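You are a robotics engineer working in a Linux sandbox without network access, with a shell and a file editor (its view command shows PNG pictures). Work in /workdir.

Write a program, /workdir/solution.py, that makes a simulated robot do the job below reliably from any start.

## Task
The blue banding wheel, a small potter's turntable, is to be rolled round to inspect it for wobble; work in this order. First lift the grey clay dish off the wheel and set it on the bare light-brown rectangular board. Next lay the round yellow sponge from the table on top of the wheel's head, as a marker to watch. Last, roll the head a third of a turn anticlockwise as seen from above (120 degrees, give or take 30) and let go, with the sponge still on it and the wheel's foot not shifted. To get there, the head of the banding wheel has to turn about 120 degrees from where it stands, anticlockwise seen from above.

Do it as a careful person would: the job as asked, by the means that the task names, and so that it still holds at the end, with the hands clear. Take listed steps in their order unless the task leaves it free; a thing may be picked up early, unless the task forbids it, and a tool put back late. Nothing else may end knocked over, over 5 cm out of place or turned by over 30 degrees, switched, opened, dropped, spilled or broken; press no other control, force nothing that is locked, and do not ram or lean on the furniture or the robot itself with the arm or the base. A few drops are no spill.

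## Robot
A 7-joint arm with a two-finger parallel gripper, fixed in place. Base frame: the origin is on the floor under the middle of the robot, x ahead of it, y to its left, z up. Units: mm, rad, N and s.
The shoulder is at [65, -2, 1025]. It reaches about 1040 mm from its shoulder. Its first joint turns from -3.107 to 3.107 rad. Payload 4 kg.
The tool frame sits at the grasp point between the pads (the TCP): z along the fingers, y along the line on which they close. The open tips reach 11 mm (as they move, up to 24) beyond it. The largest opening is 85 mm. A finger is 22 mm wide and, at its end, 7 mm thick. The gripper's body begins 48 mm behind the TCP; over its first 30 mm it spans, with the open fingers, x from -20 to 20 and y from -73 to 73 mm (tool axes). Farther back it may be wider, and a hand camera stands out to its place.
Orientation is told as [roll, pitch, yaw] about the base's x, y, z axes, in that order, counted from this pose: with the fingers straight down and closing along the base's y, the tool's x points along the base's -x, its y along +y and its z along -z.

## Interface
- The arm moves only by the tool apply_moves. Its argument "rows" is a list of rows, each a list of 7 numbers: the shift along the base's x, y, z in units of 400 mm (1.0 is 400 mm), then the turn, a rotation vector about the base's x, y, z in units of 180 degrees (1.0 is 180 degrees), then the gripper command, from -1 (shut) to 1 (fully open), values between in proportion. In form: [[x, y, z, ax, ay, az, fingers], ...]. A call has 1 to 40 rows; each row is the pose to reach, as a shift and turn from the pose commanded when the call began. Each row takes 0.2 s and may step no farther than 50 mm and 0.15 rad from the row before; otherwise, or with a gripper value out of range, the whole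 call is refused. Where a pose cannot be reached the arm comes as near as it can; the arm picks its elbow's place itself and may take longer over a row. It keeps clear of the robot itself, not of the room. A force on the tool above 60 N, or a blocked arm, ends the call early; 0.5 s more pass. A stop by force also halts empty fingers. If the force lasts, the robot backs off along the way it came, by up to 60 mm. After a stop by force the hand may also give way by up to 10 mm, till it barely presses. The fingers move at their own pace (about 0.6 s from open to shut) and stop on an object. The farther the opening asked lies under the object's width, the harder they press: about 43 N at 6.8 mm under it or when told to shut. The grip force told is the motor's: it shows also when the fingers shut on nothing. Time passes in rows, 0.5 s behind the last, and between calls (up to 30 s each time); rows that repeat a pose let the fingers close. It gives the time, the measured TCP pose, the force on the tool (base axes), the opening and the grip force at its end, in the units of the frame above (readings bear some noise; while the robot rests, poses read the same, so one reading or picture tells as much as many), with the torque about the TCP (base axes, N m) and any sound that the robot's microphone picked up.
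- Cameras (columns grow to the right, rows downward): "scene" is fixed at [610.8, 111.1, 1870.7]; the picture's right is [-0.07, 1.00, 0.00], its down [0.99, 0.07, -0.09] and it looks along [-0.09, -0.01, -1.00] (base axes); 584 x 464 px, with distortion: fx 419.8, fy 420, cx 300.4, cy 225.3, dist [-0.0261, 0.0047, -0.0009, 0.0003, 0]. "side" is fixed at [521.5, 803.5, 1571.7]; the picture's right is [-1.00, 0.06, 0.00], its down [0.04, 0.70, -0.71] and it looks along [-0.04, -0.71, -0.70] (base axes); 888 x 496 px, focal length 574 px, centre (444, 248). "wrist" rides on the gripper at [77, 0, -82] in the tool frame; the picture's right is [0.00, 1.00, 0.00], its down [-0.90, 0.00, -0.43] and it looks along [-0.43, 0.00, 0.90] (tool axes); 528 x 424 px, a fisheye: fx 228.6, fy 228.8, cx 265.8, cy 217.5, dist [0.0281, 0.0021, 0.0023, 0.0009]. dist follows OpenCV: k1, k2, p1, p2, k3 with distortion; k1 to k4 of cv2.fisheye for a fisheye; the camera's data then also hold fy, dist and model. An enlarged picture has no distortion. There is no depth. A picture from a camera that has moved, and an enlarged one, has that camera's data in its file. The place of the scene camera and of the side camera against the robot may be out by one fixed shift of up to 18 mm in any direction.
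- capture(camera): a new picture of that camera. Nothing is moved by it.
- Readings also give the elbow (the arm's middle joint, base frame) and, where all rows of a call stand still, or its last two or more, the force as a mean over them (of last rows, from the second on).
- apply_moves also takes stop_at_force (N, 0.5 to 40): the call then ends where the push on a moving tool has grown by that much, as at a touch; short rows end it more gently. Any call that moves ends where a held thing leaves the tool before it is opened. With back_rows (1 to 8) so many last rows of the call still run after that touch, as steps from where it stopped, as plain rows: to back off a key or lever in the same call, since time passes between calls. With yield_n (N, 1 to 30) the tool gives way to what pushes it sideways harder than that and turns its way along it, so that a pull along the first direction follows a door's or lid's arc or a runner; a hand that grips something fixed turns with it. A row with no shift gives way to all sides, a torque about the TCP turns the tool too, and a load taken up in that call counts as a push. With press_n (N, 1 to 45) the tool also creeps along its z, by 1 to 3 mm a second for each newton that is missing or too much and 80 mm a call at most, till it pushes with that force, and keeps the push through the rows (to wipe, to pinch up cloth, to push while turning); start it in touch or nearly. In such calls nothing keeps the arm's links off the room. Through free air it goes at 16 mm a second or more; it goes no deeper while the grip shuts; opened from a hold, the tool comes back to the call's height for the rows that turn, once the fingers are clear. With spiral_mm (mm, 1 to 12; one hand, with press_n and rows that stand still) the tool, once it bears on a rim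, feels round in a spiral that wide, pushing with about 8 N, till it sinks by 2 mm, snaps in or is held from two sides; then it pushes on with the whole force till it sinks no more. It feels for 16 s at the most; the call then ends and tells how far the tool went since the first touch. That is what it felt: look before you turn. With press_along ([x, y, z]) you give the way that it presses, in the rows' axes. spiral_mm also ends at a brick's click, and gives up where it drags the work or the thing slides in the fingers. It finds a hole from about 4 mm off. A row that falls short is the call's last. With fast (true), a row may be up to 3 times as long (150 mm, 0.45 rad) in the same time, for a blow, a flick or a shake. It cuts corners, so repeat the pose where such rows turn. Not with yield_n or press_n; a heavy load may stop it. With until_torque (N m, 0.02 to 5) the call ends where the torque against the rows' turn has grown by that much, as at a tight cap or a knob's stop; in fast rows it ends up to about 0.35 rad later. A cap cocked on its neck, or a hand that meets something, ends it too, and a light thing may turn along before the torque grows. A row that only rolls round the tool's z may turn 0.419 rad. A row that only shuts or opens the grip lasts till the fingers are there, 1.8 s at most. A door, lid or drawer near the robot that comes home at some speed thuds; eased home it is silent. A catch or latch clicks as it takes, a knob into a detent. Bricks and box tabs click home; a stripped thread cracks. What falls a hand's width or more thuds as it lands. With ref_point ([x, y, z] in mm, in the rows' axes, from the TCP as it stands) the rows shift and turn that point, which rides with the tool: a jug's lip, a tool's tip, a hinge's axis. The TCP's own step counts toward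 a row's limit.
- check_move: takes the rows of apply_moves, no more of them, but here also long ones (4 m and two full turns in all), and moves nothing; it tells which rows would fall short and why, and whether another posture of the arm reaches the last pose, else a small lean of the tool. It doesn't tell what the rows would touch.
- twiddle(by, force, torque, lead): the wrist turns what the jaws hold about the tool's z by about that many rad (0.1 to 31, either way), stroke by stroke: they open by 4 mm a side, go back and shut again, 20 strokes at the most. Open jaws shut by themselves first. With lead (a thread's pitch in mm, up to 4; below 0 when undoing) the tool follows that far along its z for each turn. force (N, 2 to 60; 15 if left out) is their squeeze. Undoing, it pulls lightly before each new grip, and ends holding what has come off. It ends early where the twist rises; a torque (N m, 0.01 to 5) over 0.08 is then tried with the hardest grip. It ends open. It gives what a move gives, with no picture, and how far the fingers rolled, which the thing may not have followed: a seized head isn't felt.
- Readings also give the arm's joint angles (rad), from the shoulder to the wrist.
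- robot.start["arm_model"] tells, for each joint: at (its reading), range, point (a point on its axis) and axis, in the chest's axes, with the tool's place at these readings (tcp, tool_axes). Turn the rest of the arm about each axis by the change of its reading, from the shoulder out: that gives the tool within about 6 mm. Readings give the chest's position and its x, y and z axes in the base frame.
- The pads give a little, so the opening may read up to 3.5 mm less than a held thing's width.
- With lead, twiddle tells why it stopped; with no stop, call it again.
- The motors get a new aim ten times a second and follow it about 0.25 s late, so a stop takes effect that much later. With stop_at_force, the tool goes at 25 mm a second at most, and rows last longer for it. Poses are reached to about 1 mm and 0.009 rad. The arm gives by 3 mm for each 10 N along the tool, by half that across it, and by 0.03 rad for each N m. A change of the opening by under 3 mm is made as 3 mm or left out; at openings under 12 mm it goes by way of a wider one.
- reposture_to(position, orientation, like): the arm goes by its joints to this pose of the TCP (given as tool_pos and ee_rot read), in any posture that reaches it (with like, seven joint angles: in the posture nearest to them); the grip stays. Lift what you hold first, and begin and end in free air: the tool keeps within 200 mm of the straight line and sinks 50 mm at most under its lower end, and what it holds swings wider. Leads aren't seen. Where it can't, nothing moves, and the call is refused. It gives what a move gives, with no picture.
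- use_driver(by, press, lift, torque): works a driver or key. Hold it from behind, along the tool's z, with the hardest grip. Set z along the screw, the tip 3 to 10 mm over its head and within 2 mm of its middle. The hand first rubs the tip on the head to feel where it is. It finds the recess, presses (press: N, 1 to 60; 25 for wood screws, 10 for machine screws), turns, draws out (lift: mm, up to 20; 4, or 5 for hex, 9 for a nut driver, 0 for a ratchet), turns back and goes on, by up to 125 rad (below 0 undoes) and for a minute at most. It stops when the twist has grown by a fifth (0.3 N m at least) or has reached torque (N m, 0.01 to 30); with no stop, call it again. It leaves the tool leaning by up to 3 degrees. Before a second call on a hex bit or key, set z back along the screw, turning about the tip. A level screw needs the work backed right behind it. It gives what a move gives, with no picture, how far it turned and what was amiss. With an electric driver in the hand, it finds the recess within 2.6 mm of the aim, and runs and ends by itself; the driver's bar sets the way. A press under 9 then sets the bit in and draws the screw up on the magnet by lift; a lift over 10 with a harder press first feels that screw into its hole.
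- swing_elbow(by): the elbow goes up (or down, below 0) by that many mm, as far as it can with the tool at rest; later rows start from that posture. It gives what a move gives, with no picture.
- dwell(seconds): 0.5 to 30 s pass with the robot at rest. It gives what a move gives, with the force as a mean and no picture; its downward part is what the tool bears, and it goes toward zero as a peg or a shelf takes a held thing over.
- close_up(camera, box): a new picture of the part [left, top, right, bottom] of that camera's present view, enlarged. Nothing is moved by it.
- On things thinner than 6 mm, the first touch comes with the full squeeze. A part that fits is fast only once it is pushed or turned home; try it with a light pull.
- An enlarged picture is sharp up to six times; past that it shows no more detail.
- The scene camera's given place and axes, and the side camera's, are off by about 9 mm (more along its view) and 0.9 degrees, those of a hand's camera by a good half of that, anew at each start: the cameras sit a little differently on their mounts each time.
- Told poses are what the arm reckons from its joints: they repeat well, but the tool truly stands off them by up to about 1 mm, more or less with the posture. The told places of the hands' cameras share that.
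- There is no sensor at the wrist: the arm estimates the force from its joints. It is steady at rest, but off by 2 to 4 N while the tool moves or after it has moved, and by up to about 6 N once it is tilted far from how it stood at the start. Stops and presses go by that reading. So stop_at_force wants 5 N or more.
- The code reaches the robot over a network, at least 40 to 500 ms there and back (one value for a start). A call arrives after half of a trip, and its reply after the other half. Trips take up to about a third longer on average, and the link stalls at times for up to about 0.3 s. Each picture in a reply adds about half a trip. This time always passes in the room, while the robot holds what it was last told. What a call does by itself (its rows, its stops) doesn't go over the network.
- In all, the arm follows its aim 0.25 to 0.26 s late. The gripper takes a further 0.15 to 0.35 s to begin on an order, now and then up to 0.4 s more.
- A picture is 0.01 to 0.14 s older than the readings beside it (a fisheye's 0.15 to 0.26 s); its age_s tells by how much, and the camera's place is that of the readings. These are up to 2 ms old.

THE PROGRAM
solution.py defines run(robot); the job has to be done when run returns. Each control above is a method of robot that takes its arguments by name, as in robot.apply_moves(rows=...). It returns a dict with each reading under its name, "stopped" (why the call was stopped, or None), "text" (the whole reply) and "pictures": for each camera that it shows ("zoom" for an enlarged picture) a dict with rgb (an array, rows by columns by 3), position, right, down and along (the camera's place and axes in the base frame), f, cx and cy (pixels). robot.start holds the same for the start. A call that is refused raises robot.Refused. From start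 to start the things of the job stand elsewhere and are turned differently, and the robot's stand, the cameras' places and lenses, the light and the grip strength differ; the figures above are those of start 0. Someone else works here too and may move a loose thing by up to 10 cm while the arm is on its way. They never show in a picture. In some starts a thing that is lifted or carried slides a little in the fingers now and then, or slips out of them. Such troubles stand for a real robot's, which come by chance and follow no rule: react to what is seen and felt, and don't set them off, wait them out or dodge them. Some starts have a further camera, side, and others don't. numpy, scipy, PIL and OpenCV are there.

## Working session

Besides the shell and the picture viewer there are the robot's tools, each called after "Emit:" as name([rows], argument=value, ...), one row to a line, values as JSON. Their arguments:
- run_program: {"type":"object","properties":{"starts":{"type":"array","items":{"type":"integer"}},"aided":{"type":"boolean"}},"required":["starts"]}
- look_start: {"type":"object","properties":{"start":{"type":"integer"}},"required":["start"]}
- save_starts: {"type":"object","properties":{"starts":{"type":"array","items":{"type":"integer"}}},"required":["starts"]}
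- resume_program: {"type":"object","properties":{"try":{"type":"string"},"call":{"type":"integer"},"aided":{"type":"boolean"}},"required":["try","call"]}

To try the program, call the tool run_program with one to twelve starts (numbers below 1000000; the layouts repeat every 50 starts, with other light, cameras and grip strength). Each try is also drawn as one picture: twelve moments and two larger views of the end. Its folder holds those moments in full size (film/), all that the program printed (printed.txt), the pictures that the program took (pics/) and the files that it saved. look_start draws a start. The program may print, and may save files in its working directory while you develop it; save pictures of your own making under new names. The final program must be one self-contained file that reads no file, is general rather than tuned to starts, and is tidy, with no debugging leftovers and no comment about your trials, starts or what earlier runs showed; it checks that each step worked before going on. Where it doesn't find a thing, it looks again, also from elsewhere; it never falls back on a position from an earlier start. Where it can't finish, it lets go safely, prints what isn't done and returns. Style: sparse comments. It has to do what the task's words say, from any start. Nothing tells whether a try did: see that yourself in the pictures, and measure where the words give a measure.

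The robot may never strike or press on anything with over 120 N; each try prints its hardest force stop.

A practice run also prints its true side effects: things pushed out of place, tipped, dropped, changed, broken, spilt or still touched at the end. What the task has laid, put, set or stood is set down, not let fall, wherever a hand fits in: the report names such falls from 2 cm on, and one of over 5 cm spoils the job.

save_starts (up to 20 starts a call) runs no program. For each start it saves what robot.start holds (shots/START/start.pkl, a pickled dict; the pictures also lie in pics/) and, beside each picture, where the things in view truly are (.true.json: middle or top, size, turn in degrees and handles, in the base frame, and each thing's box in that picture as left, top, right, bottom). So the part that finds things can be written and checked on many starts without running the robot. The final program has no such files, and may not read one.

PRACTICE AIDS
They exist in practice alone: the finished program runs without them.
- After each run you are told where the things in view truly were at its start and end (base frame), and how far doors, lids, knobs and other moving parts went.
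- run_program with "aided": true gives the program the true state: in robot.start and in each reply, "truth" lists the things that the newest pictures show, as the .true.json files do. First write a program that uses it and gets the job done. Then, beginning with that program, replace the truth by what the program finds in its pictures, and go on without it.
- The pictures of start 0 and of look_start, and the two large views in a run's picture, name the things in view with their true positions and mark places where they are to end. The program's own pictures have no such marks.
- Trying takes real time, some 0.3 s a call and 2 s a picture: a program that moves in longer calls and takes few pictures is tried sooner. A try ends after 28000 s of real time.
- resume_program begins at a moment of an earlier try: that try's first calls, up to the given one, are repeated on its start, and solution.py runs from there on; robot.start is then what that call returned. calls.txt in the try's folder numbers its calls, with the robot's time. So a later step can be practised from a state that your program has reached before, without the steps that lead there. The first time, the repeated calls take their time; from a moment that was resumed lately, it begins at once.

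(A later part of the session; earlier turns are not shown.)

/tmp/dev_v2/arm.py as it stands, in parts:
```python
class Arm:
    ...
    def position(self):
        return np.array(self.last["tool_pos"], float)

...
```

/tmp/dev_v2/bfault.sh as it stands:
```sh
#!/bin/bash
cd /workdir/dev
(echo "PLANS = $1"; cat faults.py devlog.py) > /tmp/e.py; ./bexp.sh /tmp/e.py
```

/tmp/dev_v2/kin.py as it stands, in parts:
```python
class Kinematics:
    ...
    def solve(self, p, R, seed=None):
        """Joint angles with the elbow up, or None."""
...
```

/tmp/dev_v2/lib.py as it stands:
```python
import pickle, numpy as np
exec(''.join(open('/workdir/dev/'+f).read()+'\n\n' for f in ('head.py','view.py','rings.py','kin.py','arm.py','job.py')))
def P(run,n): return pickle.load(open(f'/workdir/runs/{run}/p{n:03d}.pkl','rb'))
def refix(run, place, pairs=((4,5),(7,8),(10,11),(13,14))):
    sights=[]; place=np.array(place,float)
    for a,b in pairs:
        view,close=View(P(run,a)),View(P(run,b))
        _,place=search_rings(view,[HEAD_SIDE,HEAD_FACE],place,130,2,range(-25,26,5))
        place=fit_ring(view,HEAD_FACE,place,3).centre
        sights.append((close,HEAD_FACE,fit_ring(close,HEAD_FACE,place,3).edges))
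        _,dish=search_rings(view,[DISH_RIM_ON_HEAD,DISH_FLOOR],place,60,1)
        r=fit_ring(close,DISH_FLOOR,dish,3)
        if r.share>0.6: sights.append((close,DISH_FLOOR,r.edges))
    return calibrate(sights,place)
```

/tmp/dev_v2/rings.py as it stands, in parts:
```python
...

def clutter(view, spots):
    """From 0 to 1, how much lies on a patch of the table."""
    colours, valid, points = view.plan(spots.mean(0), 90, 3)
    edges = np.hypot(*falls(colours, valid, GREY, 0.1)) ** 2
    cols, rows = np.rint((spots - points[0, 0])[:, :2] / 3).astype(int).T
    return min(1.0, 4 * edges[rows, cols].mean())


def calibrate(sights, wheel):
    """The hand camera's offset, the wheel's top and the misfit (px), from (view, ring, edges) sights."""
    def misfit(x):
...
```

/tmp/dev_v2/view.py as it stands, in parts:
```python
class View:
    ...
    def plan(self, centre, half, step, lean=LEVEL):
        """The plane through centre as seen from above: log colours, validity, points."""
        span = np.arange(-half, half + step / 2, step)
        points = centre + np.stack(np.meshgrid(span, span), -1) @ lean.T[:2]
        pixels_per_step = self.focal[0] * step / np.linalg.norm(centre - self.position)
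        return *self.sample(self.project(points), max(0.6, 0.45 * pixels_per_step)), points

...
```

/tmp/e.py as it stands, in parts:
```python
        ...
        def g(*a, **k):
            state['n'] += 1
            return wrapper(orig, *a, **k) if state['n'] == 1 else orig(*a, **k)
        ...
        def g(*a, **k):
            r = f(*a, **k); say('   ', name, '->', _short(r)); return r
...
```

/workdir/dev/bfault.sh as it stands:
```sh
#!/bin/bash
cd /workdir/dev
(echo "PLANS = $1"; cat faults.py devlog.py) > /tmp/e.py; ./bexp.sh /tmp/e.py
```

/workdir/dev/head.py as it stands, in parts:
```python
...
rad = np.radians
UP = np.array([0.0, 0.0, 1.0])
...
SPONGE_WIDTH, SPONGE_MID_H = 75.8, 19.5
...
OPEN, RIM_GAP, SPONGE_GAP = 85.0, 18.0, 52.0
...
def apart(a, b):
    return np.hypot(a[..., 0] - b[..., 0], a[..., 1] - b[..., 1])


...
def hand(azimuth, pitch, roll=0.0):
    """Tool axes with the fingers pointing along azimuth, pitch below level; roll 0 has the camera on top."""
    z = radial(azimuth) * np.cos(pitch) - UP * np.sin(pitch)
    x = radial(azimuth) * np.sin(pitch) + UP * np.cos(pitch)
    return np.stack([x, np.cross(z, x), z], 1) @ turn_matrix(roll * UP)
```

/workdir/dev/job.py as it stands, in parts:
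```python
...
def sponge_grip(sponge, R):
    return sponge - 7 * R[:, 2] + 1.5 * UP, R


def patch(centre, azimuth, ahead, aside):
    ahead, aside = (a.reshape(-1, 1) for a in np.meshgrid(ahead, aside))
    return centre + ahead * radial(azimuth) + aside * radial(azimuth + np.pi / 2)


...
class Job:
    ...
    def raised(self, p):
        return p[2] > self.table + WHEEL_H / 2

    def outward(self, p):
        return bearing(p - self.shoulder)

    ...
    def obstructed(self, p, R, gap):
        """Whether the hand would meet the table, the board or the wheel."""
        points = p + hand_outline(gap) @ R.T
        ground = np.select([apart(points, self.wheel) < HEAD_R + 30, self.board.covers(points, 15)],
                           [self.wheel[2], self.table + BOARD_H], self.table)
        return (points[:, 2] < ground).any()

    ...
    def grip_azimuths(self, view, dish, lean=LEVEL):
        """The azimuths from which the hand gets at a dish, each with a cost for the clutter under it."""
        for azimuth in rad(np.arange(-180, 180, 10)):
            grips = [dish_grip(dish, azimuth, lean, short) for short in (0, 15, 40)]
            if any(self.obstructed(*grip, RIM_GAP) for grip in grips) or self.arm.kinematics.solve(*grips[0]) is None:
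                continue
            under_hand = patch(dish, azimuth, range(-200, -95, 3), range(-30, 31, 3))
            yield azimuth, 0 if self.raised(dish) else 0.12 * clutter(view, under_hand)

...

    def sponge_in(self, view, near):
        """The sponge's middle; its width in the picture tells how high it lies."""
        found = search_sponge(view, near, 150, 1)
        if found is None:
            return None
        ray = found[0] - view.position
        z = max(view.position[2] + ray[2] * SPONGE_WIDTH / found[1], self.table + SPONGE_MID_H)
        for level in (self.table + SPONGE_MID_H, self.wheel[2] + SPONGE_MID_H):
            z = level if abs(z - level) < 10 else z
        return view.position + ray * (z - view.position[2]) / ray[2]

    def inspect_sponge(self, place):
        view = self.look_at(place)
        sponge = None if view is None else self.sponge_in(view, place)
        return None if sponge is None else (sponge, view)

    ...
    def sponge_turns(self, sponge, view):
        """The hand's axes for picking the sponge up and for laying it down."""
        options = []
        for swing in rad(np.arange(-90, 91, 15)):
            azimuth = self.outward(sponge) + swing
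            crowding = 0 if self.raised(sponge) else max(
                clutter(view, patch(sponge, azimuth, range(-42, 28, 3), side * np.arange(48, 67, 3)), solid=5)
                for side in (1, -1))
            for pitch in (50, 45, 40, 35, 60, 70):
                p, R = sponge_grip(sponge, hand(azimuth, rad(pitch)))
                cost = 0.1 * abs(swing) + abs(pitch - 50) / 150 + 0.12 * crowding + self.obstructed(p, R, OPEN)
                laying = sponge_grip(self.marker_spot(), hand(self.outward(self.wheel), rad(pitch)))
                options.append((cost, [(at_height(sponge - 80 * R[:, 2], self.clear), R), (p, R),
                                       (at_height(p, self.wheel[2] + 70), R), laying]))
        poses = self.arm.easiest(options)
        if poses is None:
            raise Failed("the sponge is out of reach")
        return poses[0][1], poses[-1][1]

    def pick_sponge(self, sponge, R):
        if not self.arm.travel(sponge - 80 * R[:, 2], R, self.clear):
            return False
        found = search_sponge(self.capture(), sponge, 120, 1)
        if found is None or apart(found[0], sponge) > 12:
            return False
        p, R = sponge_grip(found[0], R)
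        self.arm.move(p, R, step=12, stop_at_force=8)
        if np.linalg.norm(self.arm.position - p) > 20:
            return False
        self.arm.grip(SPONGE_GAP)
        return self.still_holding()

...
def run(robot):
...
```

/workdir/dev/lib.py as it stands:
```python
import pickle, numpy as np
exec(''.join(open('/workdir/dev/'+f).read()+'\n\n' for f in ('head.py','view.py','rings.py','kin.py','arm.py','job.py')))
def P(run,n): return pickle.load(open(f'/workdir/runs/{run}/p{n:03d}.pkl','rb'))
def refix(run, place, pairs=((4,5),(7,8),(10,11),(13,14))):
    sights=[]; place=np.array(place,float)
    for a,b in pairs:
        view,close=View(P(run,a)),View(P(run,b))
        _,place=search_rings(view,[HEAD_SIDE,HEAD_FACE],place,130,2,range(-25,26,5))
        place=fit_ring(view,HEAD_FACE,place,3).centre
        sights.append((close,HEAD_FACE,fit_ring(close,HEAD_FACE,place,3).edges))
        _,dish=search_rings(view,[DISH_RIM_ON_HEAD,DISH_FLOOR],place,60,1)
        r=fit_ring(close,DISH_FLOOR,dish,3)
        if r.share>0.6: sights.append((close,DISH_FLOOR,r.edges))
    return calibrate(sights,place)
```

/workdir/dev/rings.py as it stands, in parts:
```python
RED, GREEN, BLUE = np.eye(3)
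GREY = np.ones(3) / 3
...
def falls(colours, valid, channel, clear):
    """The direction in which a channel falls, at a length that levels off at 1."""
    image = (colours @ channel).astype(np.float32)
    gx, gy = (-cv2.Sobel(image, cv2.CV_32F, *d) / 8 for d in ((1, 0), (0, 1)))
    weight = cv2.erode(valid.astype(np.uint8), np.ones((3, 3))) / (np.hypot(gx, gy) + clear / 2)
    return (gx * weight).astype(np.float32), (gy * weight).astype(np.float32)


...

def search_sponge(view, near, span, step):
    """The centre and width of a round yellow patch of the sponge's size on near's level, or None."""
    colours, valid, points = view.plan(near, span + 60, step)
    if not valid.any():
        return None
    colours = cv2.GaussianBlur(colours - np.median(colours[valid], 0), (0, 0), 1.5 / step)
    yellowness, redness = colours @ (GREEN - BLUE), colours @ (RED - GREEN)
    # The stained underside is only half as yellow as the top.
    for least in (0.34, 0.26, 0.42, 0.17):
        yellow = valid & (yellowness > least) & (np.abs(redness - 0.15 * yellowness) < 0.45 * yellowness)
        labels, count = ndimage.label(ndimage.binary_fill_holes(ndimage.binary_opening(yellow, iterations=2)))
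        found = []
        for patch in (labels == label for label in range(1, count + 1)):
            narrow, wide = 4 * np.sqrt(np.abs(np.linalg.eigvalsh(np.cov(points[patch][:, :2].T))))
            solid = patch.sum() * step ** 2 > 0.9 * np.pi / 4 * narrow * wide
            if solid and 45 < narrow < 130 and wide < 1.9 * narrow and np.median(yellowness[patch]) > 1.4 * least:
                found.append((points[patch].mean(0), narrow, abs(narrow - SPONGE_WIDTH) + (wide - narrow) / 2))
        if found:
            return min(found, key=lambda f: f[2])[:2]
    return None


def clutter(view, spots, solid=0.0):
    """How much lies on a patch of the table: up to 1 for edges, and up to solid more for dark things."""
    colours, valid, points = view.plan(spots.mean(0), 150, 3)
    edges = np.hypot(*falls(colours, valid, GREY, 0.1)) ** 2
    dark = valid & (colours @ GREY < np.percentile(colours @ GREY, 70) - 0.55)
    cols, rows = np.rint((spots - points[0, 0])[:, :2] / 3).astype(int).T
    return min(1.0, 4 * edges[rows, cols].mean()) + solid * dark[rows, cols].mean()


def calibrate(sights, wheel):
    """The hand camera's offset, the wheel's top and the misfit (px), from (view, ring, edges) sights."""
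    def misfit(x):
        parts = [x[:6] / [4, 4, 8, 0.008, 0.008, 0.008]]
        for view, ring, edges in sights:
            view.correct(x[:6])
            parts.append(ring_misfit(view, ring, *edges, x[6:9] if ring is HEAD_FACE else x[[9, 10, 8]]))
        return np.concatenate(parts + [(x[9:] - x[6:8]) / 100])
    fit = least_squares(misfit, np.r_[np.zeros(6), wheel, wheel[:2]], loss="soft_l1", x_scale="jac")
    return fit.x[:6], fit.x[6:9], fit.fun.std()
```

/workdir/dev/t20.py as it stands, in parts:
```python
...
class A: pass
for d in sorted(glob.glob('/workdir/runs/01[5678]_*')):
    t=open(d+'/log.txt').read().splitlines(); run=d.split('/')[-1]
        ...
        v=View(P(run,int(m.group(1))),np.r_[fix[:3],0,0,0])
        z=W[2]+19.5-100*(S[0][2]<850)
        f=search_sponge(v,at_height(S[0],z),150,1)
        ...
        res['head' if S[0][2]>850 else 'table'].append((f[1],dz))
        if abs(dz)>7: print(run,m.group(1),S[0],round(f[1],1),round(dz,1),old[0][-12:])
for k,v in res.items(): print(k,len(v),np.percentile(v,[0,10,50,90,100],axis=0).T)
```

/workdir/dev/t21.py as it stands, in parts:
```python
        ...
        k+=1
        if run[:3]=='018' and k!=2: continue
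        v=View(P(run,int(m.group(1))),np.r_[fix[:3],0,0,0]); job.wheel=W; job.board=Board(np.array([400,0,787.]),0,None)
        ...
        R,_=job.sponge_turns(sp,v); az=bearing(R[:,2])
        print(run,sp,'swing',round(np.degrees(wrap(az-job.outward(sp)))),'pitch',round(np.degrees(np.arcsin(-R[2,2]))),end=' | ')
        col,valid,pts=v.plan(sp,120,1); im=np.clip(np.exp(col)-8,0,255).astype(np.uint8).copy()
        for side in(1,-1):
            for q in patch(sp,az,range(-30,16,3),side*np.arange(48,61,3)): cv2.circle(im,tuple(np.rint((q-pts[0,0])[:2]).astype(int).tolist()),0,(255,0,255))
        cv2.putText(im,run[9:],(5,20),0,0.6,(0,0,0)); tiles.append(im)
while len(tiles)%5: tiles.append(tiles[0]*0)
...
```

View /tmp/sp.png

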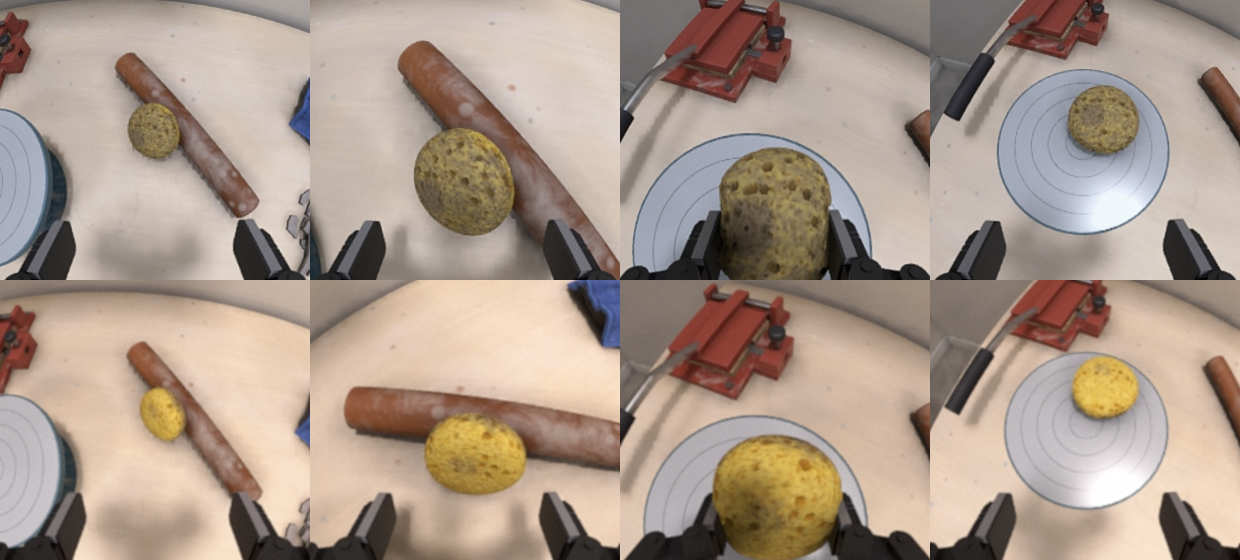

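```bash
cd /workdir/dev && python3 - <<'E'
s=open('rings.py').read()
a=s.index("def search_sponge("); b=s.index("def clutter(")
s=s[:a]+'''def search_sponge(view, near, span, step):
    """The centre and diameter of a round yellow patch of the sponge's size on near's level, or None."""
    colours, valid, points = view.plan(near, span + 60, step)
    if not valid.any():
        return None
    colours = cv2.GaussianBlur(colours - np.median(colours[valid], 0), (0, 0), 1.5 / step)
    yellowness, redness = colours @ (GREEN - BLUE), colours @ (RED - GREEN)
    # The stained underside is only half as yellow as the top.
    for least in (0.34, 0.26, 0.42, 0.17):
        yellow = valid & (yellowness > least) & (np.abs(redness - 0.15 * yellowness) < 0.45 * yellowness)
        labels, count = ndimage.label(ndimage.binary_fill_holes(ndimage.binary_opening(yellow, iterations=2)))
        found = []
        for blob in (labels == label for label in range(1, count + 1)):
            centre = points[blob].mean(0)
            sight = (centre - view.position) / np.linalg.norm(centre - view.position)
            _, narrow, wide = 4 * np.sqrt(np.abs(np.linalg.eigvalsh(np.cov(np.cross(points[blob], sight).T))))
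            solid = blob.sum() * step ** 2 * abs(sight[2]) > 0.9 * np.pi / 4 * narrow * wide
            if solid and 45 < wide < 130 and wide < 2.2 * narrow and np.median(yellowness[blob]) > 1.4 * least:
                found.append((centre, wide, abs(wide - SPONGE_WIDTH) + (wide - narrow) / 2))
        if found:
            return min(found, key=lambda f: f[2])[:2]
    return None


'''+s[b:]
open('rings.py','w').write(s)
s=open('t20.py').read()
s=s.replace('01[5678]_','01[56789]_').replace("z=W[2]+19.5-100*(S[0][2]<850)","z=W[2]-880+S[0][2]+1.5").replace("abs(dz)>7","abs(dz)>7 or 800<S[0][2]<890")
open('t20.py','w').write(s)
E
python3 t20.py; sed -i 's/01\[5678\]_/01[56789]_/' t19.py; python3 t19.py
```

```text
018_start150 83 [778. 192. 798.] 80.4 17.0 8.5], 77.03)
018_start155 78 [819. -45. 798.] 77.8 8.2 onge -> None
018_start157 79 [746. 234. 798.] 78.2 9.5 onge -> None
019_start153 97 [909. 113. 811.] 78.4 10.5 .08], 54.69)
019_start153 99 [909. 113. 811.] 78.4 9.9 0.4], 70.56)
019_start160 77 [769.  62. 798.] 77.6 7.8 onge -> None
019_start163 80 [847. 115. 815.] 81.8 23.9 .08], 59.27)
019_start163 82 [847. 115. 815.] 79.4 13.8 .97], 53.99)
table 85 [[74.7 75.4 75.8 77.2 81.8]
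 [-4.5 -1.7  0.1  5.7 23.9]]
head 98 [[74.1 75.1 75.7 76.1 76.5]
 [-5.2 -2.2 -0.4  1.   2. ]]
('scene', 'ok') 127 (array([15.3, 75.8, 75.4]), array([7.2, 1.1, 1.2]), array([ 2.4, 67.7, 71.8]), array([33.3, 78. , 77. ]))
('wrist', 'ok') 254 (array([ 3.4, 76.4, 75.4]), array([1.8, 1.8, 5. ]), array([ 0.1, 73.5, 48.3]), array([11.5, 85.3, 84.1]))
('side', 'ok') 17 (array([11.9, 78. , 69.2]), array([6.9, 4. , 0. ]), array([ 2.9, 64.3, 69.2]), array([23.9, 85.1, 69.2]))
('scene', 'false') 2 [('015_start65', '15', [812.0, -53.0, 800.0], 77, [781.0, -70.0, 798.0]), ('015_start65', '42', [813.0, -53.0, 800.0], 77, [781.0, -70.0, 798.0])]
('scene', 'none') 2 [('016_start103', '15', True, False), ('018_start152', '16', True, False)]
('wrist', 'none') 3 [('017_start114', '61', True, False), ('017_start115', '62', True, False), ('018_start153', '79', True, False)]
('side', 'none') 2 [('018_start150', '17', True, False), ('019_start158', '16', True, False)]
```

```bash
cd /workdir/dev && python3 - <<'E'
s=open('job.py').read()
a=s.index("    def sponge_in("); b=s.index("    def inspect_sponge(")
s=s[:a]+'''    def sponge_in(self, view, near):
        """The sponge's middle; its size in the picture tells what it lies on and whether it is propped up."""
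        found = search_sponge(view, near, 150, 1)
        if found is None:
            return None
        ray = found[0] - view.position
        base = view.position + ray * SPONGE_WIDTH / found[1] - SPONGE_MID_H * UP
        ground = self.wheel[2] if self.raised(base) else self.table
        z = SPONGE_MID_H + (ground if base[2] < ground + 8 else max(ground + 12, base[2] - 12))
        return view.position + ray * (z - view.position[2]) / ray[2]

'''+s[b:]
open('job.py','w').write(s)
s=open('t21.py').read()
s=s.replace("01[68]_","01[89]_").replace("if run[:3]=='018' and k!=2","if k!=2").replace("range(-30,16,3),side*np.arange(48,61,3)","range(-42,28,3),side*np.arange(48,67,3)").replace("print(run,sp,","print(run[-3:],sp-S[0],")
open('t21.py','w').write(s)
E
python3 t21.py
```

```text
150 [-0.2 -4.3 12.5] swing -60 pitch 60 | 151 [ 2.4 -0.2  0.8] swing -15 pitch 50 | 152 [0.8 4.6 0.3] swing -45 pitch 50 | 153 [ 4.3  3.2 -0. ] swing 45 pitch 50 | 154 [0.9 0.9 0.7] swing 75 pitch 50 | 155 [ 3.8  1.6 -0.2] swing -45 pitch 50 | 156 [1.7 2.4 0.3] swing -15 pitch 50 | 157 [-0.1  0.1  1.5] swing -45 pitch 50 | 153 [ 7.2  1.3 -0.9] swing 0 pitch 50 | 155 [ 4.5  0.2 -0.2] swing -30 pitch 50 | 159 [1.5 1.3 0.7] swing 0 pitch 50 | 160 [3.3 1.8 0.8] swing -45 pitch 50 | 161 [-0.  -1.7  0.8] swing 15 pitch 35 | 162 [4.4 1.8 0.7] swing 0 pitch 50 | 163 [ 5.3 -4.   3.3] swing 0 pitch 50 | 
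```

View /tmp/sp.png

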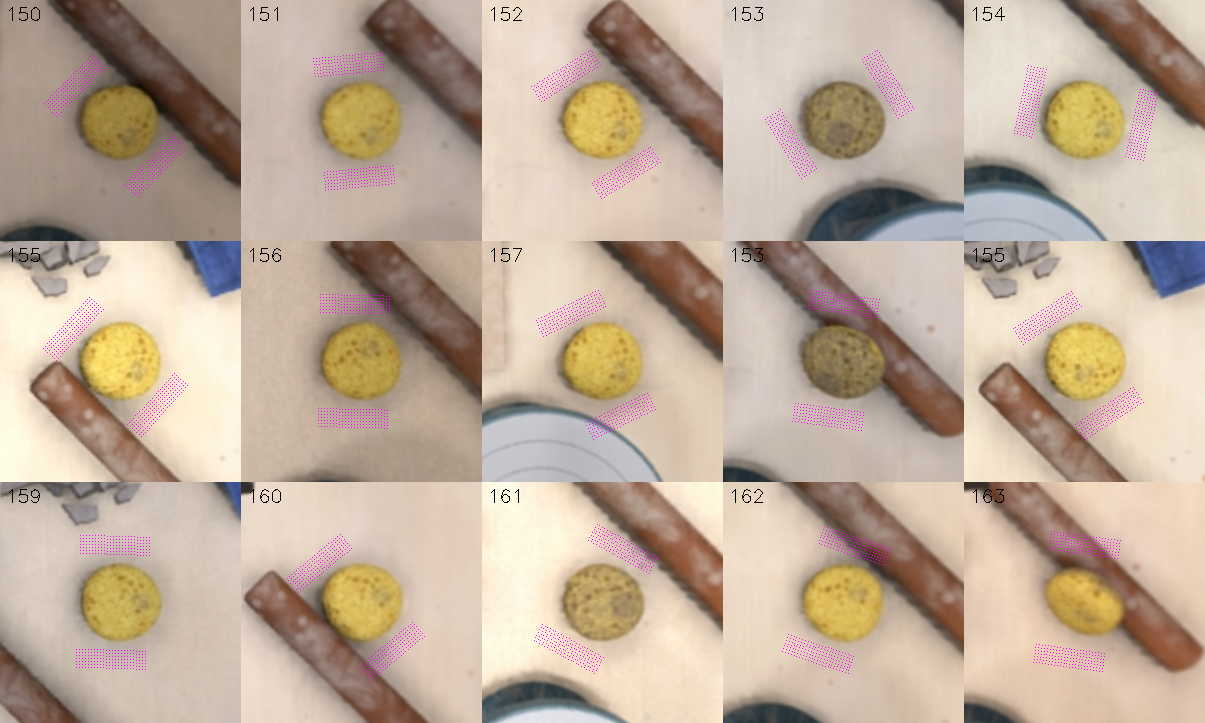

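```bash
cd /workdir/dev && python3 - <<'E'
s=open('t21.py').read()
s=s.replace("        col,valid,pts","""        if run in('019_start153','019_start162','019_start163','018_start156'):
            print()
            for sw in range(-90,91,15):
                a=job.outward(sp)+rad(sw)
                e=[max(clutter(v,patch(sp,a,range(-42,28,3),side*np.arange(48,67,3)),solid=so) for side in(1,-1)) for so in(0,5)]
                print('   ',sw,np.round(e,2).tolist(),[(int(job.obstructed(*sponge_grip(sp,hand(a,rad(p))),OPEN)),job.arm.kinematics.solve(*sponge_grip(sp,hand(a,rad(p)))) is not None) for p in(50,60,70)]) if -75<=sw<=0 else 0
            col,valid,pts=v.plan(sp,150,3); g=col-np.median(col[valid],0); m=(g@(RED-BLUE)>0.15)&(g@(RED-GREEN)>0.12)&(apart(pts,sp)>45); print(np.percentile((g@GREY)[m],[10,50,90]).round(2).tolist(),np.percentile(np.linalg.norm(g,axis=-1)[m],[10,50,90]).round(2).tolist())
        col,valid,pts""",1)
open('/tmp/t22.py','w').write(s)
E
PYTHONPATH=. python3 /tmp/t22.py | cut -c1-150 | grep -v "^$" | sed 's/True/T/g; s/False/F/g'
```

```text
Traceback (most recent call last):
  File "/tmp/t22.py", line 1, in <module>
    from lib import *
  File "/workdir/dev/lib.py", line 2, in <module>
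    exec(''.join(open('/workdir/dev/'+f).read()+'\n\n' for f in ('head.py','view.py','rings.py','kin.py','arm.py','job.py')))
    ~~~~^^^^^^^^^^^^^^^^^^^^^^^^^^^^^^^^^^^^^^^^^^^^^^^^^^^^^^^^^^^^^^^^^^^^^^^^^^^^^^^^^^^^^^^^^^^^^^^^^^^^^^^^^^^^^^^^^^^^^
  File "<string>", line 5, in <module>
ModuleNotFoundError: No module named 'cv2'
```

```bash
cd /workdir/dev && cp /tmp/t22.py . && python3 t22.py | cut -c1-150 | grep -v "^$" | sed 's/True/T/g; s/False/F/g'
```

```text
150 [-0.2 -4.3 12.5] swing -60 pitch 60 | 151 [ 2.4 -0.2  0.8] swing -15 pitch 50 | 152 [0.8 4.6 0.3] swing -45 pitch 50 | 153 [ 4.3  3.2 -0. ] swing 
    -75 [0.47, 0.47] [(1, T), (0, T), (0, T)]
    -60 [0.45, 0.45] [(1, T), (1, T), (0, T)]
    -45 [0.42, 0.42] [(1, T), (1, T), (1, T)]
    -30 [0.6, 0.71] [(1, T), (1, T), (1, T)]
    -15 [0.84, 1.67] [(0, T), (0, T), (0, T)]
    0 [1.0, 2.52] [(0, T), (0, T), (0, T)]
[-0.97, -0.73, -0.54] [0.94, 1.28, 1.7]
157 [-0.1  0.1  1.5] swing -45 pitch 50 | 153 [ 7.2  1.3 -0.9] swing 0 pitch 50 | 
    -75 [1.0, 3.05] [(0, F), (0, F), (0, F)]
    -60 [0.99, 2.77] [(0, F), (0, F), (0, F)]
    -45 [1.0, 2.1] [(0, T), (0, F), (0, F)]
    -30 [1.0, 2.64] [(0, T), (0, T), (0, F)]
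    -15 [1.0, 3.44] [(1, T), (0, T), (0, F)]
    0 [1.0, 2.93] [(0, T), (0, T), (0, F)]
[-0.89, -0.67, -0.5] [0.88, 1.19, 1.57]
155 [ 4.5  0.2 -0.2] swing -30 pitch 50 | 159 [1.5 1.3 0.7] swing 0 pitch 50 | 160 [3.3 1.8 0.8] swing -45 pitch 50 | 161 [-0.  -1.7  0.8] swing 15 pi
    -75 [0.4, 0.4] [(0, T), (0, T), (0, F)]
    -60 [0.42, 0.42] [(1, T), (1, T), (0, T)]
    -45 [0.67, 0.76] [(1, T), (1, T), (1, T)]
    -30 [0.88, 1.89] [(1, T), (1, T), (1, T)]
    -15 [1.0, 2.88] [(1, T), (1, T), (1, T)]
    0 [1.0, 4.27] [(0, T), (0, T), (0, T)]
[-0.95, -0.7, -0.51] [0.91, 1.27, 1.69]
163 [ 5.3 -4.   3.3] swing 0 pitch 50 | 
    -75 [1.0, 3.23] [(0, F), (0, F), (0, F)]
    -60 [1.0, 2.93] [(0, T), (0, F), (0, F)]
    -45 [1.0, 2.13] [(0, T), (0, T), (0, T)]
    -30 [1.0, 2.79] [(0, T), (0, T), (0, T)]
    -15 [1.0, 3.35] [(0, T), (0, T), (0, T)]
    0 [1.0, 2.43] [(0, T), (0, T), (0, T)]
[-0.86, -0.64, -0.48] [0.85, 1.15, 1.53]
```

```bash
cd /workdir/dev && sed -i 's/side \* np.arange(48, 67, 3)), solid=5)/side * np.arange(48, 67, 3)), solid=12)/; s/0.12 \* crowding + self.obstructed(p, R, OPEN)/0.12 * crowding + 3 * self.obstructed(p, R, OPEN)/' job.py && sed -i 's/GREY, 70) - 0.55/GREY, 70) - 0.5/' rings.py && sed -i 's/01\[89\]_/01[5689]_/; s/if k!=2/if run>"018" and k!=2/; s/print(run\[-3:\],sp-S\[0\],/print(run[9:],/' t21.py && python3 t21.py
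```

```text
13 swing 0 pitch 50 | 18 swing 0 pitch 50 | 54 swing 0 pitch 50 | 60 swing 0 pitch 50 | 61 swing 0 pitch 50 | 62 swing 0 pitch 50 | 63 swing 0 pitch 50 | 64 swing 0 pitch 50 | 65 swing 0 pitch 50 | 66 swing 0 pitch 50 | 67 swing 0 pitch 50 | 68 swing 0 pitch 50 | 100 swing 0 pitch 50 | 101 swing 0 pitch 50 | 102 swing 0 pitch 50 | 103 swing 0 pitch 50 | 104 swing 0 pitch 50 | 105 swing 0 pitch 50 | 106 swing 0 pitch 50 | 107 swing 0 pitch 50 | 108 swing 0 pitch 50 | 109 swing 0 pitch 50 | 119 swing 0 pitch 50 | 69 swing 0 pitch 50 | 150 swing -60 pitch 60 | 151 swing -15 pitch 50 | 152 swing -45 pitch 50 | 153 swing 45 pitch 50 | 154 swing 75 pitch 50 | 155 swing -45 pitch 50 | 156 swing -15 pitch 50 | 157 swing 60 pitch 50 | 153 swing -45 pitch 35 | 155 swing -45 pitch 50 | 159 swing 0 pitch 50 | 160 swing -45 pitch 50 | 161 swing 15 pitch 35 | 162 swing 0 pitch 50 | 163 swing 45 pitch 50 | 
```

```bash
cd /workdir/dev && python3 - <<'E'
s=open('rings.py').read()
a=s.index("def clutter("); b=s.index("def calibrate(")
s=s[:a]+'''def clutter(view, spots):
    """From 0 to 1, how busy a patch of the table is and how much of it is covered by dark things."""
    colours, valid, points = view.plan(spots.mean(0), 150, 3)
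    edges = np.hypot(*falls(colours, valid, GREY, 0.1)) ** 2
    dark = valid & (colours @ GREY < np.percentile(colours @ GREY, 70) - 0.5)
    cols, rows = np.rint((spots - points[0, 0])[:, :2] / 3).astype(int).T
    return min(1.0, 4 * edges[rows, cols].mean()), dark[rows, cols].mean()


'''+s[b:]
open('rings.py','w').write(s)
s=open('job.py').read()
s=s.replace("0.12 * clutter(view, under_hand)","0.12 * clutter(view, under_hand)[0]")
a=s.index("            crowding = 0 if"); b=s.index("            for pitch in (50, 45, 40, 35")
s=s[:a]+'''            strips = [patch(sponge, azimuth, range(-42, 28, 3), side * np.arange(27, 67, 3)) for side in (1, -1)]
            crowding = 0 if self.raised(sponge) else max(clutter(view, strip)[1] for strip in strips)
'''+s[b:]
s=s.replace("0.12 * crowding + 3 *","2 * crowding + 3 *")
open('job.py','w').write(s)
E
sed -i 's/side\*np.arange(48,67,3)/side*np.arange(42,60,3)/; s/tiles.append(im)/tiles.append(im) if run>"018" else 0/' t21.py; python3 t21.py
```

```text
13 swing 15 pitch 50 | 18 swing 15 pitch 50 | 54 swing 15 pitch 50 | 60 swing 15 pitch 50 | 61 swing 15 pitch 50 | 62 swing 15 pitch 50 | 63 swing 15 pitch 50 | 64 swing 15 pitch 50 | 65 swing 15 pitch 50 | 66 swing 15 pitch 50 | 67 swing 15 pitch 50 | 68 swing 15 pitch 50 | 100 swing 15 pitch 50 | 101 swing 15 pitch 50 | 102 swing 0 pitch 50 | 103 swing 15 pitch 50 | 104 swing 0 pitch 50 | 105 swing 15 pitch 50 | 106 swing 15 pitch 50 | 107 swing 15 pitch 50 | 108 swing 15 pitch 50 | 109 swing 15 pitch 50 | 119 swing 15 pitch 50 | 69 swing 15 pitch 50 | 150 swing -60 pitch 60 | 151 swing -15 pitch 50 | 152 swing -45 pitch 50 | 153 swing 45 pitch 50 | 154 swing 75 pitch 50 | 155 swing -45 pitch 50 | 156 swing -15 pitch 50 | 157 swing -45 pitch 50 | 153 swing -45 pitch 35 | 155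 swing -30 pitch 50 | 159 swing 0 pitch 50 | 160 swing -45 pitch 50 | 161 swing 15 pitch 35 | 162 swing 0 pitch 50 | 163 swing -45 pitch 50 | 
```

View /tmp/sp.png

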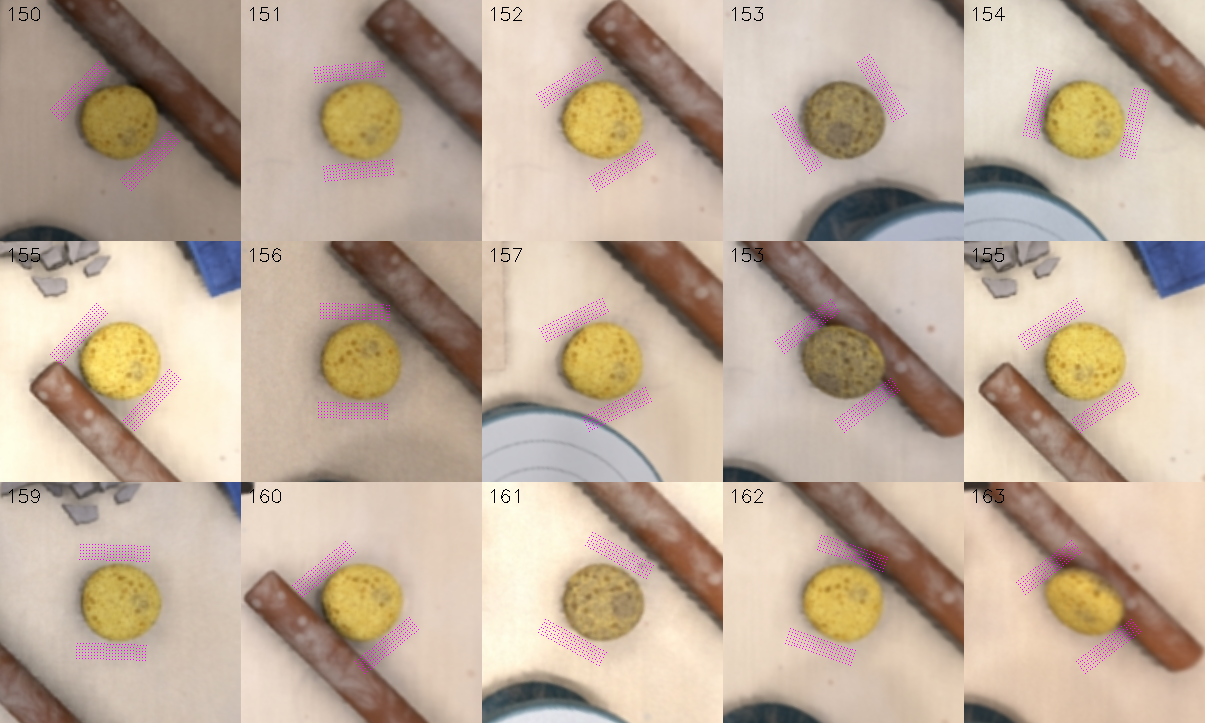

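```bash
cd /workdir/dev && python3 - <<'E'
s=open('job.py').read()
s=s.replace("max(clutter(view, strip)[1] for strip in strips)","max(0.1, *(clutter(view, strip)[1] for strip in strips))")
s=s.replace('''        p, R = sponge_grip(found[0], R)
''','''        propped = not self.raised(sponge) and sponge[2] > self.table + SPONGE_MID_H + 5
        p, R = sponge_grip(found[0] - 8 * propped * R[:, 2], R)
''')
open('job.py','w').write(s)
E
python3 t21.py; ./bfault.sh "[{'dropsponge':0.52},{'dropsponge':0.4},{'dropsponge':0.62},{'dropsponge':0.47},{'dropsponge':0.56},{'dropsponge':0.6,'dropdish':2.1},{'dropsponge':0.3}]"
```

```text
13 swing 0 pitch 50 | 18 swing 0 pitch 50 | 54 swing 0 pitch 50 | 60 swing 0 pitch 50 | 61 swing 0 pitch 50 | 62 swing 0 pitch 50 | 63 swing 0 pitch 50 | 64 swing 0 pitch 50 | 65 swing 0 pitch 50 | 66 swing 0 pitch 50 | 67 swing 0 pitch 50 | 68 swing 0 pitch 50 | 100 swing 0 pitch 50 | 101 swing 0 pitch 50 | 102 swing 0 pitch 50 | 103 swing 0 pitch 50 | 104 swing 0 pitch 50 | 105 swing 0 pitch 50 | 106 swing 0 pitch 50 | 107 swing 0 pitch 50 | 108 swing 0 pitch 50 | 109 swing 0 pitch 50 | 119 swing 0 pitch 50 | 69 swing 0 pitch 50 | 150 swing -60 pitch 60 | 151 swing 0 pitch 50 | 152 swing -30 pitch 50 | 153 swing 45 pitch 50 | 154 swing 75 pitch 50 | 155 swing -45 pitch 50 | 156 swing -15 pitch 50 | 157 swing -30 pitch 50 | 153 swing -45 pitch 35 | 155 swing -30 pitch 50 | 159 swing 0 pitch 50 | 160 swing -45 pitch 50 | 161 swing 15 pitch 35 | 162 swing 0 pitch 50 | 163 swing -45 pitch 50 | 
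```

Emit:
run_program(starts=[153,163,162,165,166,167], aided=true)

```text
start 153: the program ran to its end; ended at 211 s after 105 calls; force stops 0; side effects: none; picture: runs/020_start153/film.png
truly, at the start (base frame, mm): clay dish middle [799.0, 315.0, 892.0], turned -90.0 degrees; spare board middle [446.0, 73.0, 783.0], turned 101.0 degrees; round sponge middle [881.0, -120.0, 798.0]; banding wheel top [799.0, 315.0, 880.0], turned -90.0 degrees; head of the banding wheel middle [799.0, 315.0, 871.0], turned to -0.0 degrees (shut 0.0, open 360.0)
truly, at the end (base frame, mm): clay dish middle [451.0, 62.0, 799.0], turned -81.0 degrees; spare board middle [446.0, 73.0, 783.0], turned 101.0 degrees; round sponge middle [800.0, 342.0, 898.0]; banding wheel top [799.0, 315.0, 880.0], turned 30.0 degrees; head of the banding wheel middle [799.0, 315.0, 871.0], turned to 119.6 degrees (shut 0.0, open 360.0); banding wheel middle [799.0, 315.0, 811.0], turned -90.0 degrees; rolling pin middle [923.0, 72.0, 801.0], turned 44.0 degrees; lever of the tile press middle [1007.0, 495.0, 834.0], turned to -0.0 degrees (shut 0.0, open 88.0); lifting knob of the tile press middle [1050.0, 466.0, 809.0], slid to -0.0 (shut 0.0, open 10.0)
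truly, parts that move: head of the banding wheel turns from 0 (shut) to 360 (open) degrees: -0 at the start, -0.9 to 120.6 on the way, 119.6 at the end; lever of the tile press turns from 0 (shut) to 88 (open) degrees: -0 at the start, -0 to -0 on the way, -0 at the end; lifting knob of the tile press slides from 0 (shut) to 10 (open) mm: -0 at the start, -0 to -0 on the way, -0 at the end
{'dropsponge': 0.6, 'dropdish': 2.1}
The head has turned by 117 degrees.
calls 105

start 163: the program ran to its end; ended at 193 s after 85 calls; force stops 0; side effects: none; picture: runs/020_start163/film.png
truly, at the start (base frame, mm): clay dish middle [728.0, 315.0, 892.0], turned -90.0 degrees; spare board middle [370.0, 206.0, 783.0], turned 5.0 degrees; round sponge middle [781.0, -120.0, 798.0]; banding wheel top [728.0, 315.0, 880.0], turned -90.0 degrees; head of the banding wheel middle [728.0, 315.0, 871.0], turned to -0.0 degrees (shut 0.0, open 360.0)
truly, at the end (base frame, mm): clay dish middle [375.0, 203.0, 799.0], turned -110.0 degrees; spare board middle [370.0, 206.0, 783.0], turned 5.0 degrees; round sponge middle [731.0, 345.0, 898.0]; banding wheel top [728.0, 315.0, 880.0], turned 27.0 degrees; head of the banding wheel middle [728.0, 315.0, 871.0], turned to 117.0 degrees (shut 0.0, open 360.0); banding wheel middle [728.0, 315.0, 811.0], turned -90.0 degrees; rolling pin middle [852.0, 72.0, 801.0], turned 44.0 degrees; lever of the tile press middle [907.0, 495.0, 834.0], turned to -0.0 degrees (shut 0.0, open 88.0); lifting knob of the tile press middle [950.0, 466.0, 809.0], slid to -0.0 (shut 0.0, open 10.0)
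truly, parts that move: head of the banding wheel turns from 0 (shut) to 360 (open) degrees: -0 at the start, -0.5 to 118.8 on the way, 117 at the end; lever of the tile press turns from 0 (shut) to 88 (open) degrees: -0 at the start, -0 to -0 on the way, -0 at the end; lifting knob of the tile press slides from 0 (shut) to 10 (open) mm: -0 at the start, -0 to -0 on the way, -0 at the end
{'dropsponge': 0.62}
The head has turned by 114 degrees.
calls 85

start 162: the program ran to its end; ended at 260 s after 109 calls; force stops 0; side effects: none; picture: runs/020_start162/film.png
truly, at the start (base frame, mm): clay dish middle [700.0, 429.0, 892.0], turned -90.0 degrees; spare board middle [445.0, -58.0, 783.0], turned -116.0 degrees; round sponge middle [881.0, -70.0, 798.0]; banding wheel top [700.0, 429.0, 880.0], turned -90.0 degrees; head of the banding wheel middle [700.0, 429.0, 871.0], turned to -0.0 degrees (shut 0.0, open 360.0)
truly, at the end (base frame, mm): clay dish middle [452.0, -47.0, 799.0], turned -89.0 degrees; spare board middle [445.0, -58.0, 783.0], turned -116.0 degrees; round sponge middle [690.0, 457.0, 898.0]; banding wheel top [700.0, 429.0, 880.0], turned 34.0 degrees; head of the banding wheel middle [700.0, 429.0, 871.0], turned to 124.3 degrees (shut 0.0, open 360.0); banding wheel middle [700.0, 429.0, 811.0], turned -90.0 degrees; rolling pin middle [826.0, 184.0, 801.0], turned 44.0 degrees
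truly, parts that move: head of the banding wheel turns from 0 (shut) to 360 (open) degrees: -0 at the start, -0 to 125.4 on the way, 124.3 at the end; lever of the tile press turns from 0 (shut) to 88 (open) degrees: -0 at the start, -0 to -0 on the way, -0 at the end; lifting knob of the tile press slides from 0 (shut) to 10 (open) mm: -0 at the start, -0 to -0 on the way, -0 at the end
{'dropsponge': 0.6, 'dropdish': 2.1}
The head has turned by 118 degrees.
calls 109

start 165: the program ran to its end; ended at 233 s after 94 calls; force stops 0; side effects: none; picture: runs/020_start165/film.png
truly, at the start (base frame, mm): clay dish middle [525.0, 365.0, 892.0], turned -90.0 degrees; spare board middle [343.0, 99.0, 783.0], turned -1.0 degrees; round sponge middle [781.0, -70.0, 798.0]; banding wheel top [525.0, 365.0, 880.0], turned -90.0 degrees; head of the banding wheel middle [525.0, 365.0, 871.0], turned to -0.0 degrees (shut 0.0, open 360.0)
truly, at the end (base frame, mm): clay dish middle [345.0, 97.0, 799.0], turned -80.0 degrees; spare board middle [343.0, 99.0, 783.0], turned -1.0 degrees; round sponge middle [549.0, 273.0, 802.0]; banding wheel top [525.0, 365.0, 880.0], turned -129.0 degrees; head of the banding wheel middle [525.0, 365.0, 871.0], turned to -399.3 degrees (shut 0.0, open 360.0); banding wheel middle [525.0, 365.0, 811.0], turned -90.0 degrees; rolling pin middle [651.0, 120.0, 801.0], turned 44.0 degrees; clay scrap middle [658.0, -105.0, 792.0], turned -87.0 degrees
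truly, parts that move: head of the banding wheel turns from 0 (shut) to 360 (open) degrees: -0 at the start, -399.3 to 3 on the way, -399.3 at the end
{'dropsponge': 0.52}
Stopped: the sponge could not be laid on the wheel. Not done: lay the sponge on the wheel, turn the head.
calls 94

start 166: the program ran to its end; ended at 212 s after 106 calls; force stops 0; side effects: none; picture: runs/020_start166/film.png
truly, at the start (base frame, mm): clay dish middle [631.0, 365.0, 892.0], turned -90.0 degrees; spare board middle [421.0, 100.0, 783.0], turned -90.0 degrees; round sponge middle [881.0, -70.0, 798.0]; banding wheel top [631.0, 365.0, 880.0], turned -90.0 degrees; head of the banding wheel middle [631.0, 365.0, 871.0], turned to -0.0 degrees (shut 0.0, open 360.0)
truly, at the end (base frame, mm): clay dish middle [390.0, 120.0, 799.0], turned -83.0 degrees; spare board middle [421.0, 100.0, 783.0], turned -90.0 degrees; round sponge middle [621.0, 394.0, 898.0]; banding wheel top [631.0, 365.0, 880.0], turned 31.0 degrees; head of the banding wheel middle [631.0, 365.0, 871.0], turned to 121.1 degrees (shut 0.0, open 360.0); banding wheel middle [631.0, 365.0, 811.0], turned -90.0 degrees; rolling pin middle [753.0, 124.0, 801.0], turned 44.0 degrees
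truly, parts that move: head of the banding wheel turns from 0 (shut) to 360 (open) degrees: -0 at the start, -0 to 122.6 on the way, 121.1 at the end; lever of the tile press turns from 0 (shut) to 88 (open) degrees: -0 at the start, -0 to -0 on the way, -0 at the end; lifting knob of the tile press slides from 0 (shut) to 10 (open) mm: -0 at the start, -0 to -0 on the way, -0 at the end
{'dropsponge': 0.6, 'dropdish': 2.1}
The head has turned by 116 degrees.
calls 106

start 167: the program ran to its end; ended at 170 s after 83 calls; force stops 0; side effects: none; picture: runs/020_start167/film.png
truly, at the start (base frame, mm): clay dish middle [771.0, 362.0, 892.0], turned -88.0 degrees; spare board middle [445.0, 124.0, 783.0], turned -102.0 degrees; round sponge middle [781.0, -70.0, 798.0]; banding wheel top [756.0, 365.0, 880.0], turned -90.0 degrees; head of the banding wheel middle [756.0, 365.0, 871.0], turned to 0.0 degrees (shut 0.0, open 360.0)
truly, at the end (base frame, mm): clay dish middle [442.0, 123.0, 799.0], turned -57.0 degrees; spare board middle [445.0, 124.0, 783.0], turned -102.0 degrees; round sponge middle [759.0, 392.0, 898.0]; banding wheel top [756.0, 365.0, 880.0], turned 28.0 degrees; head of the banding wheel middle [756.0, 365.0, 871.0], turned to 118.1 degrees (shut 0.0, open 360.0); banding wheel middle [756.0, 365.0, 811.0], turned -90.0 degrees; rolling pin middle [880.0, 122.0, 801.0], turned 44.0 degrees; lever of the tile press middle [907.0, 545.0, 834.0], turned to -0.0 degrees (shut 0.0, open 88.0); lifting knob of the tile press middle [950.0, 516.0, 809.0], slid to -0.0 (shut 0.0, open 10.0)
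truly, parts that move: head of the banding wheel turns from 0 (shut) to 360 (open) degrees: 0 at the start, 0 to 119.3 on the way, 118.1 at the end; lever of the tile press turns from 0 (shut) to 88 (open) degrees: -0 at the start, -0 to -0 on the way, -0 at the end; lifting knob of the tile press slides from 0 (shut) to 10 (open) mm: -0 at the start, -0 to -0 on the way, -0 at the end
{'dropsponge': 0.47}
The head has turned by 113 degrees.
calls 83
```

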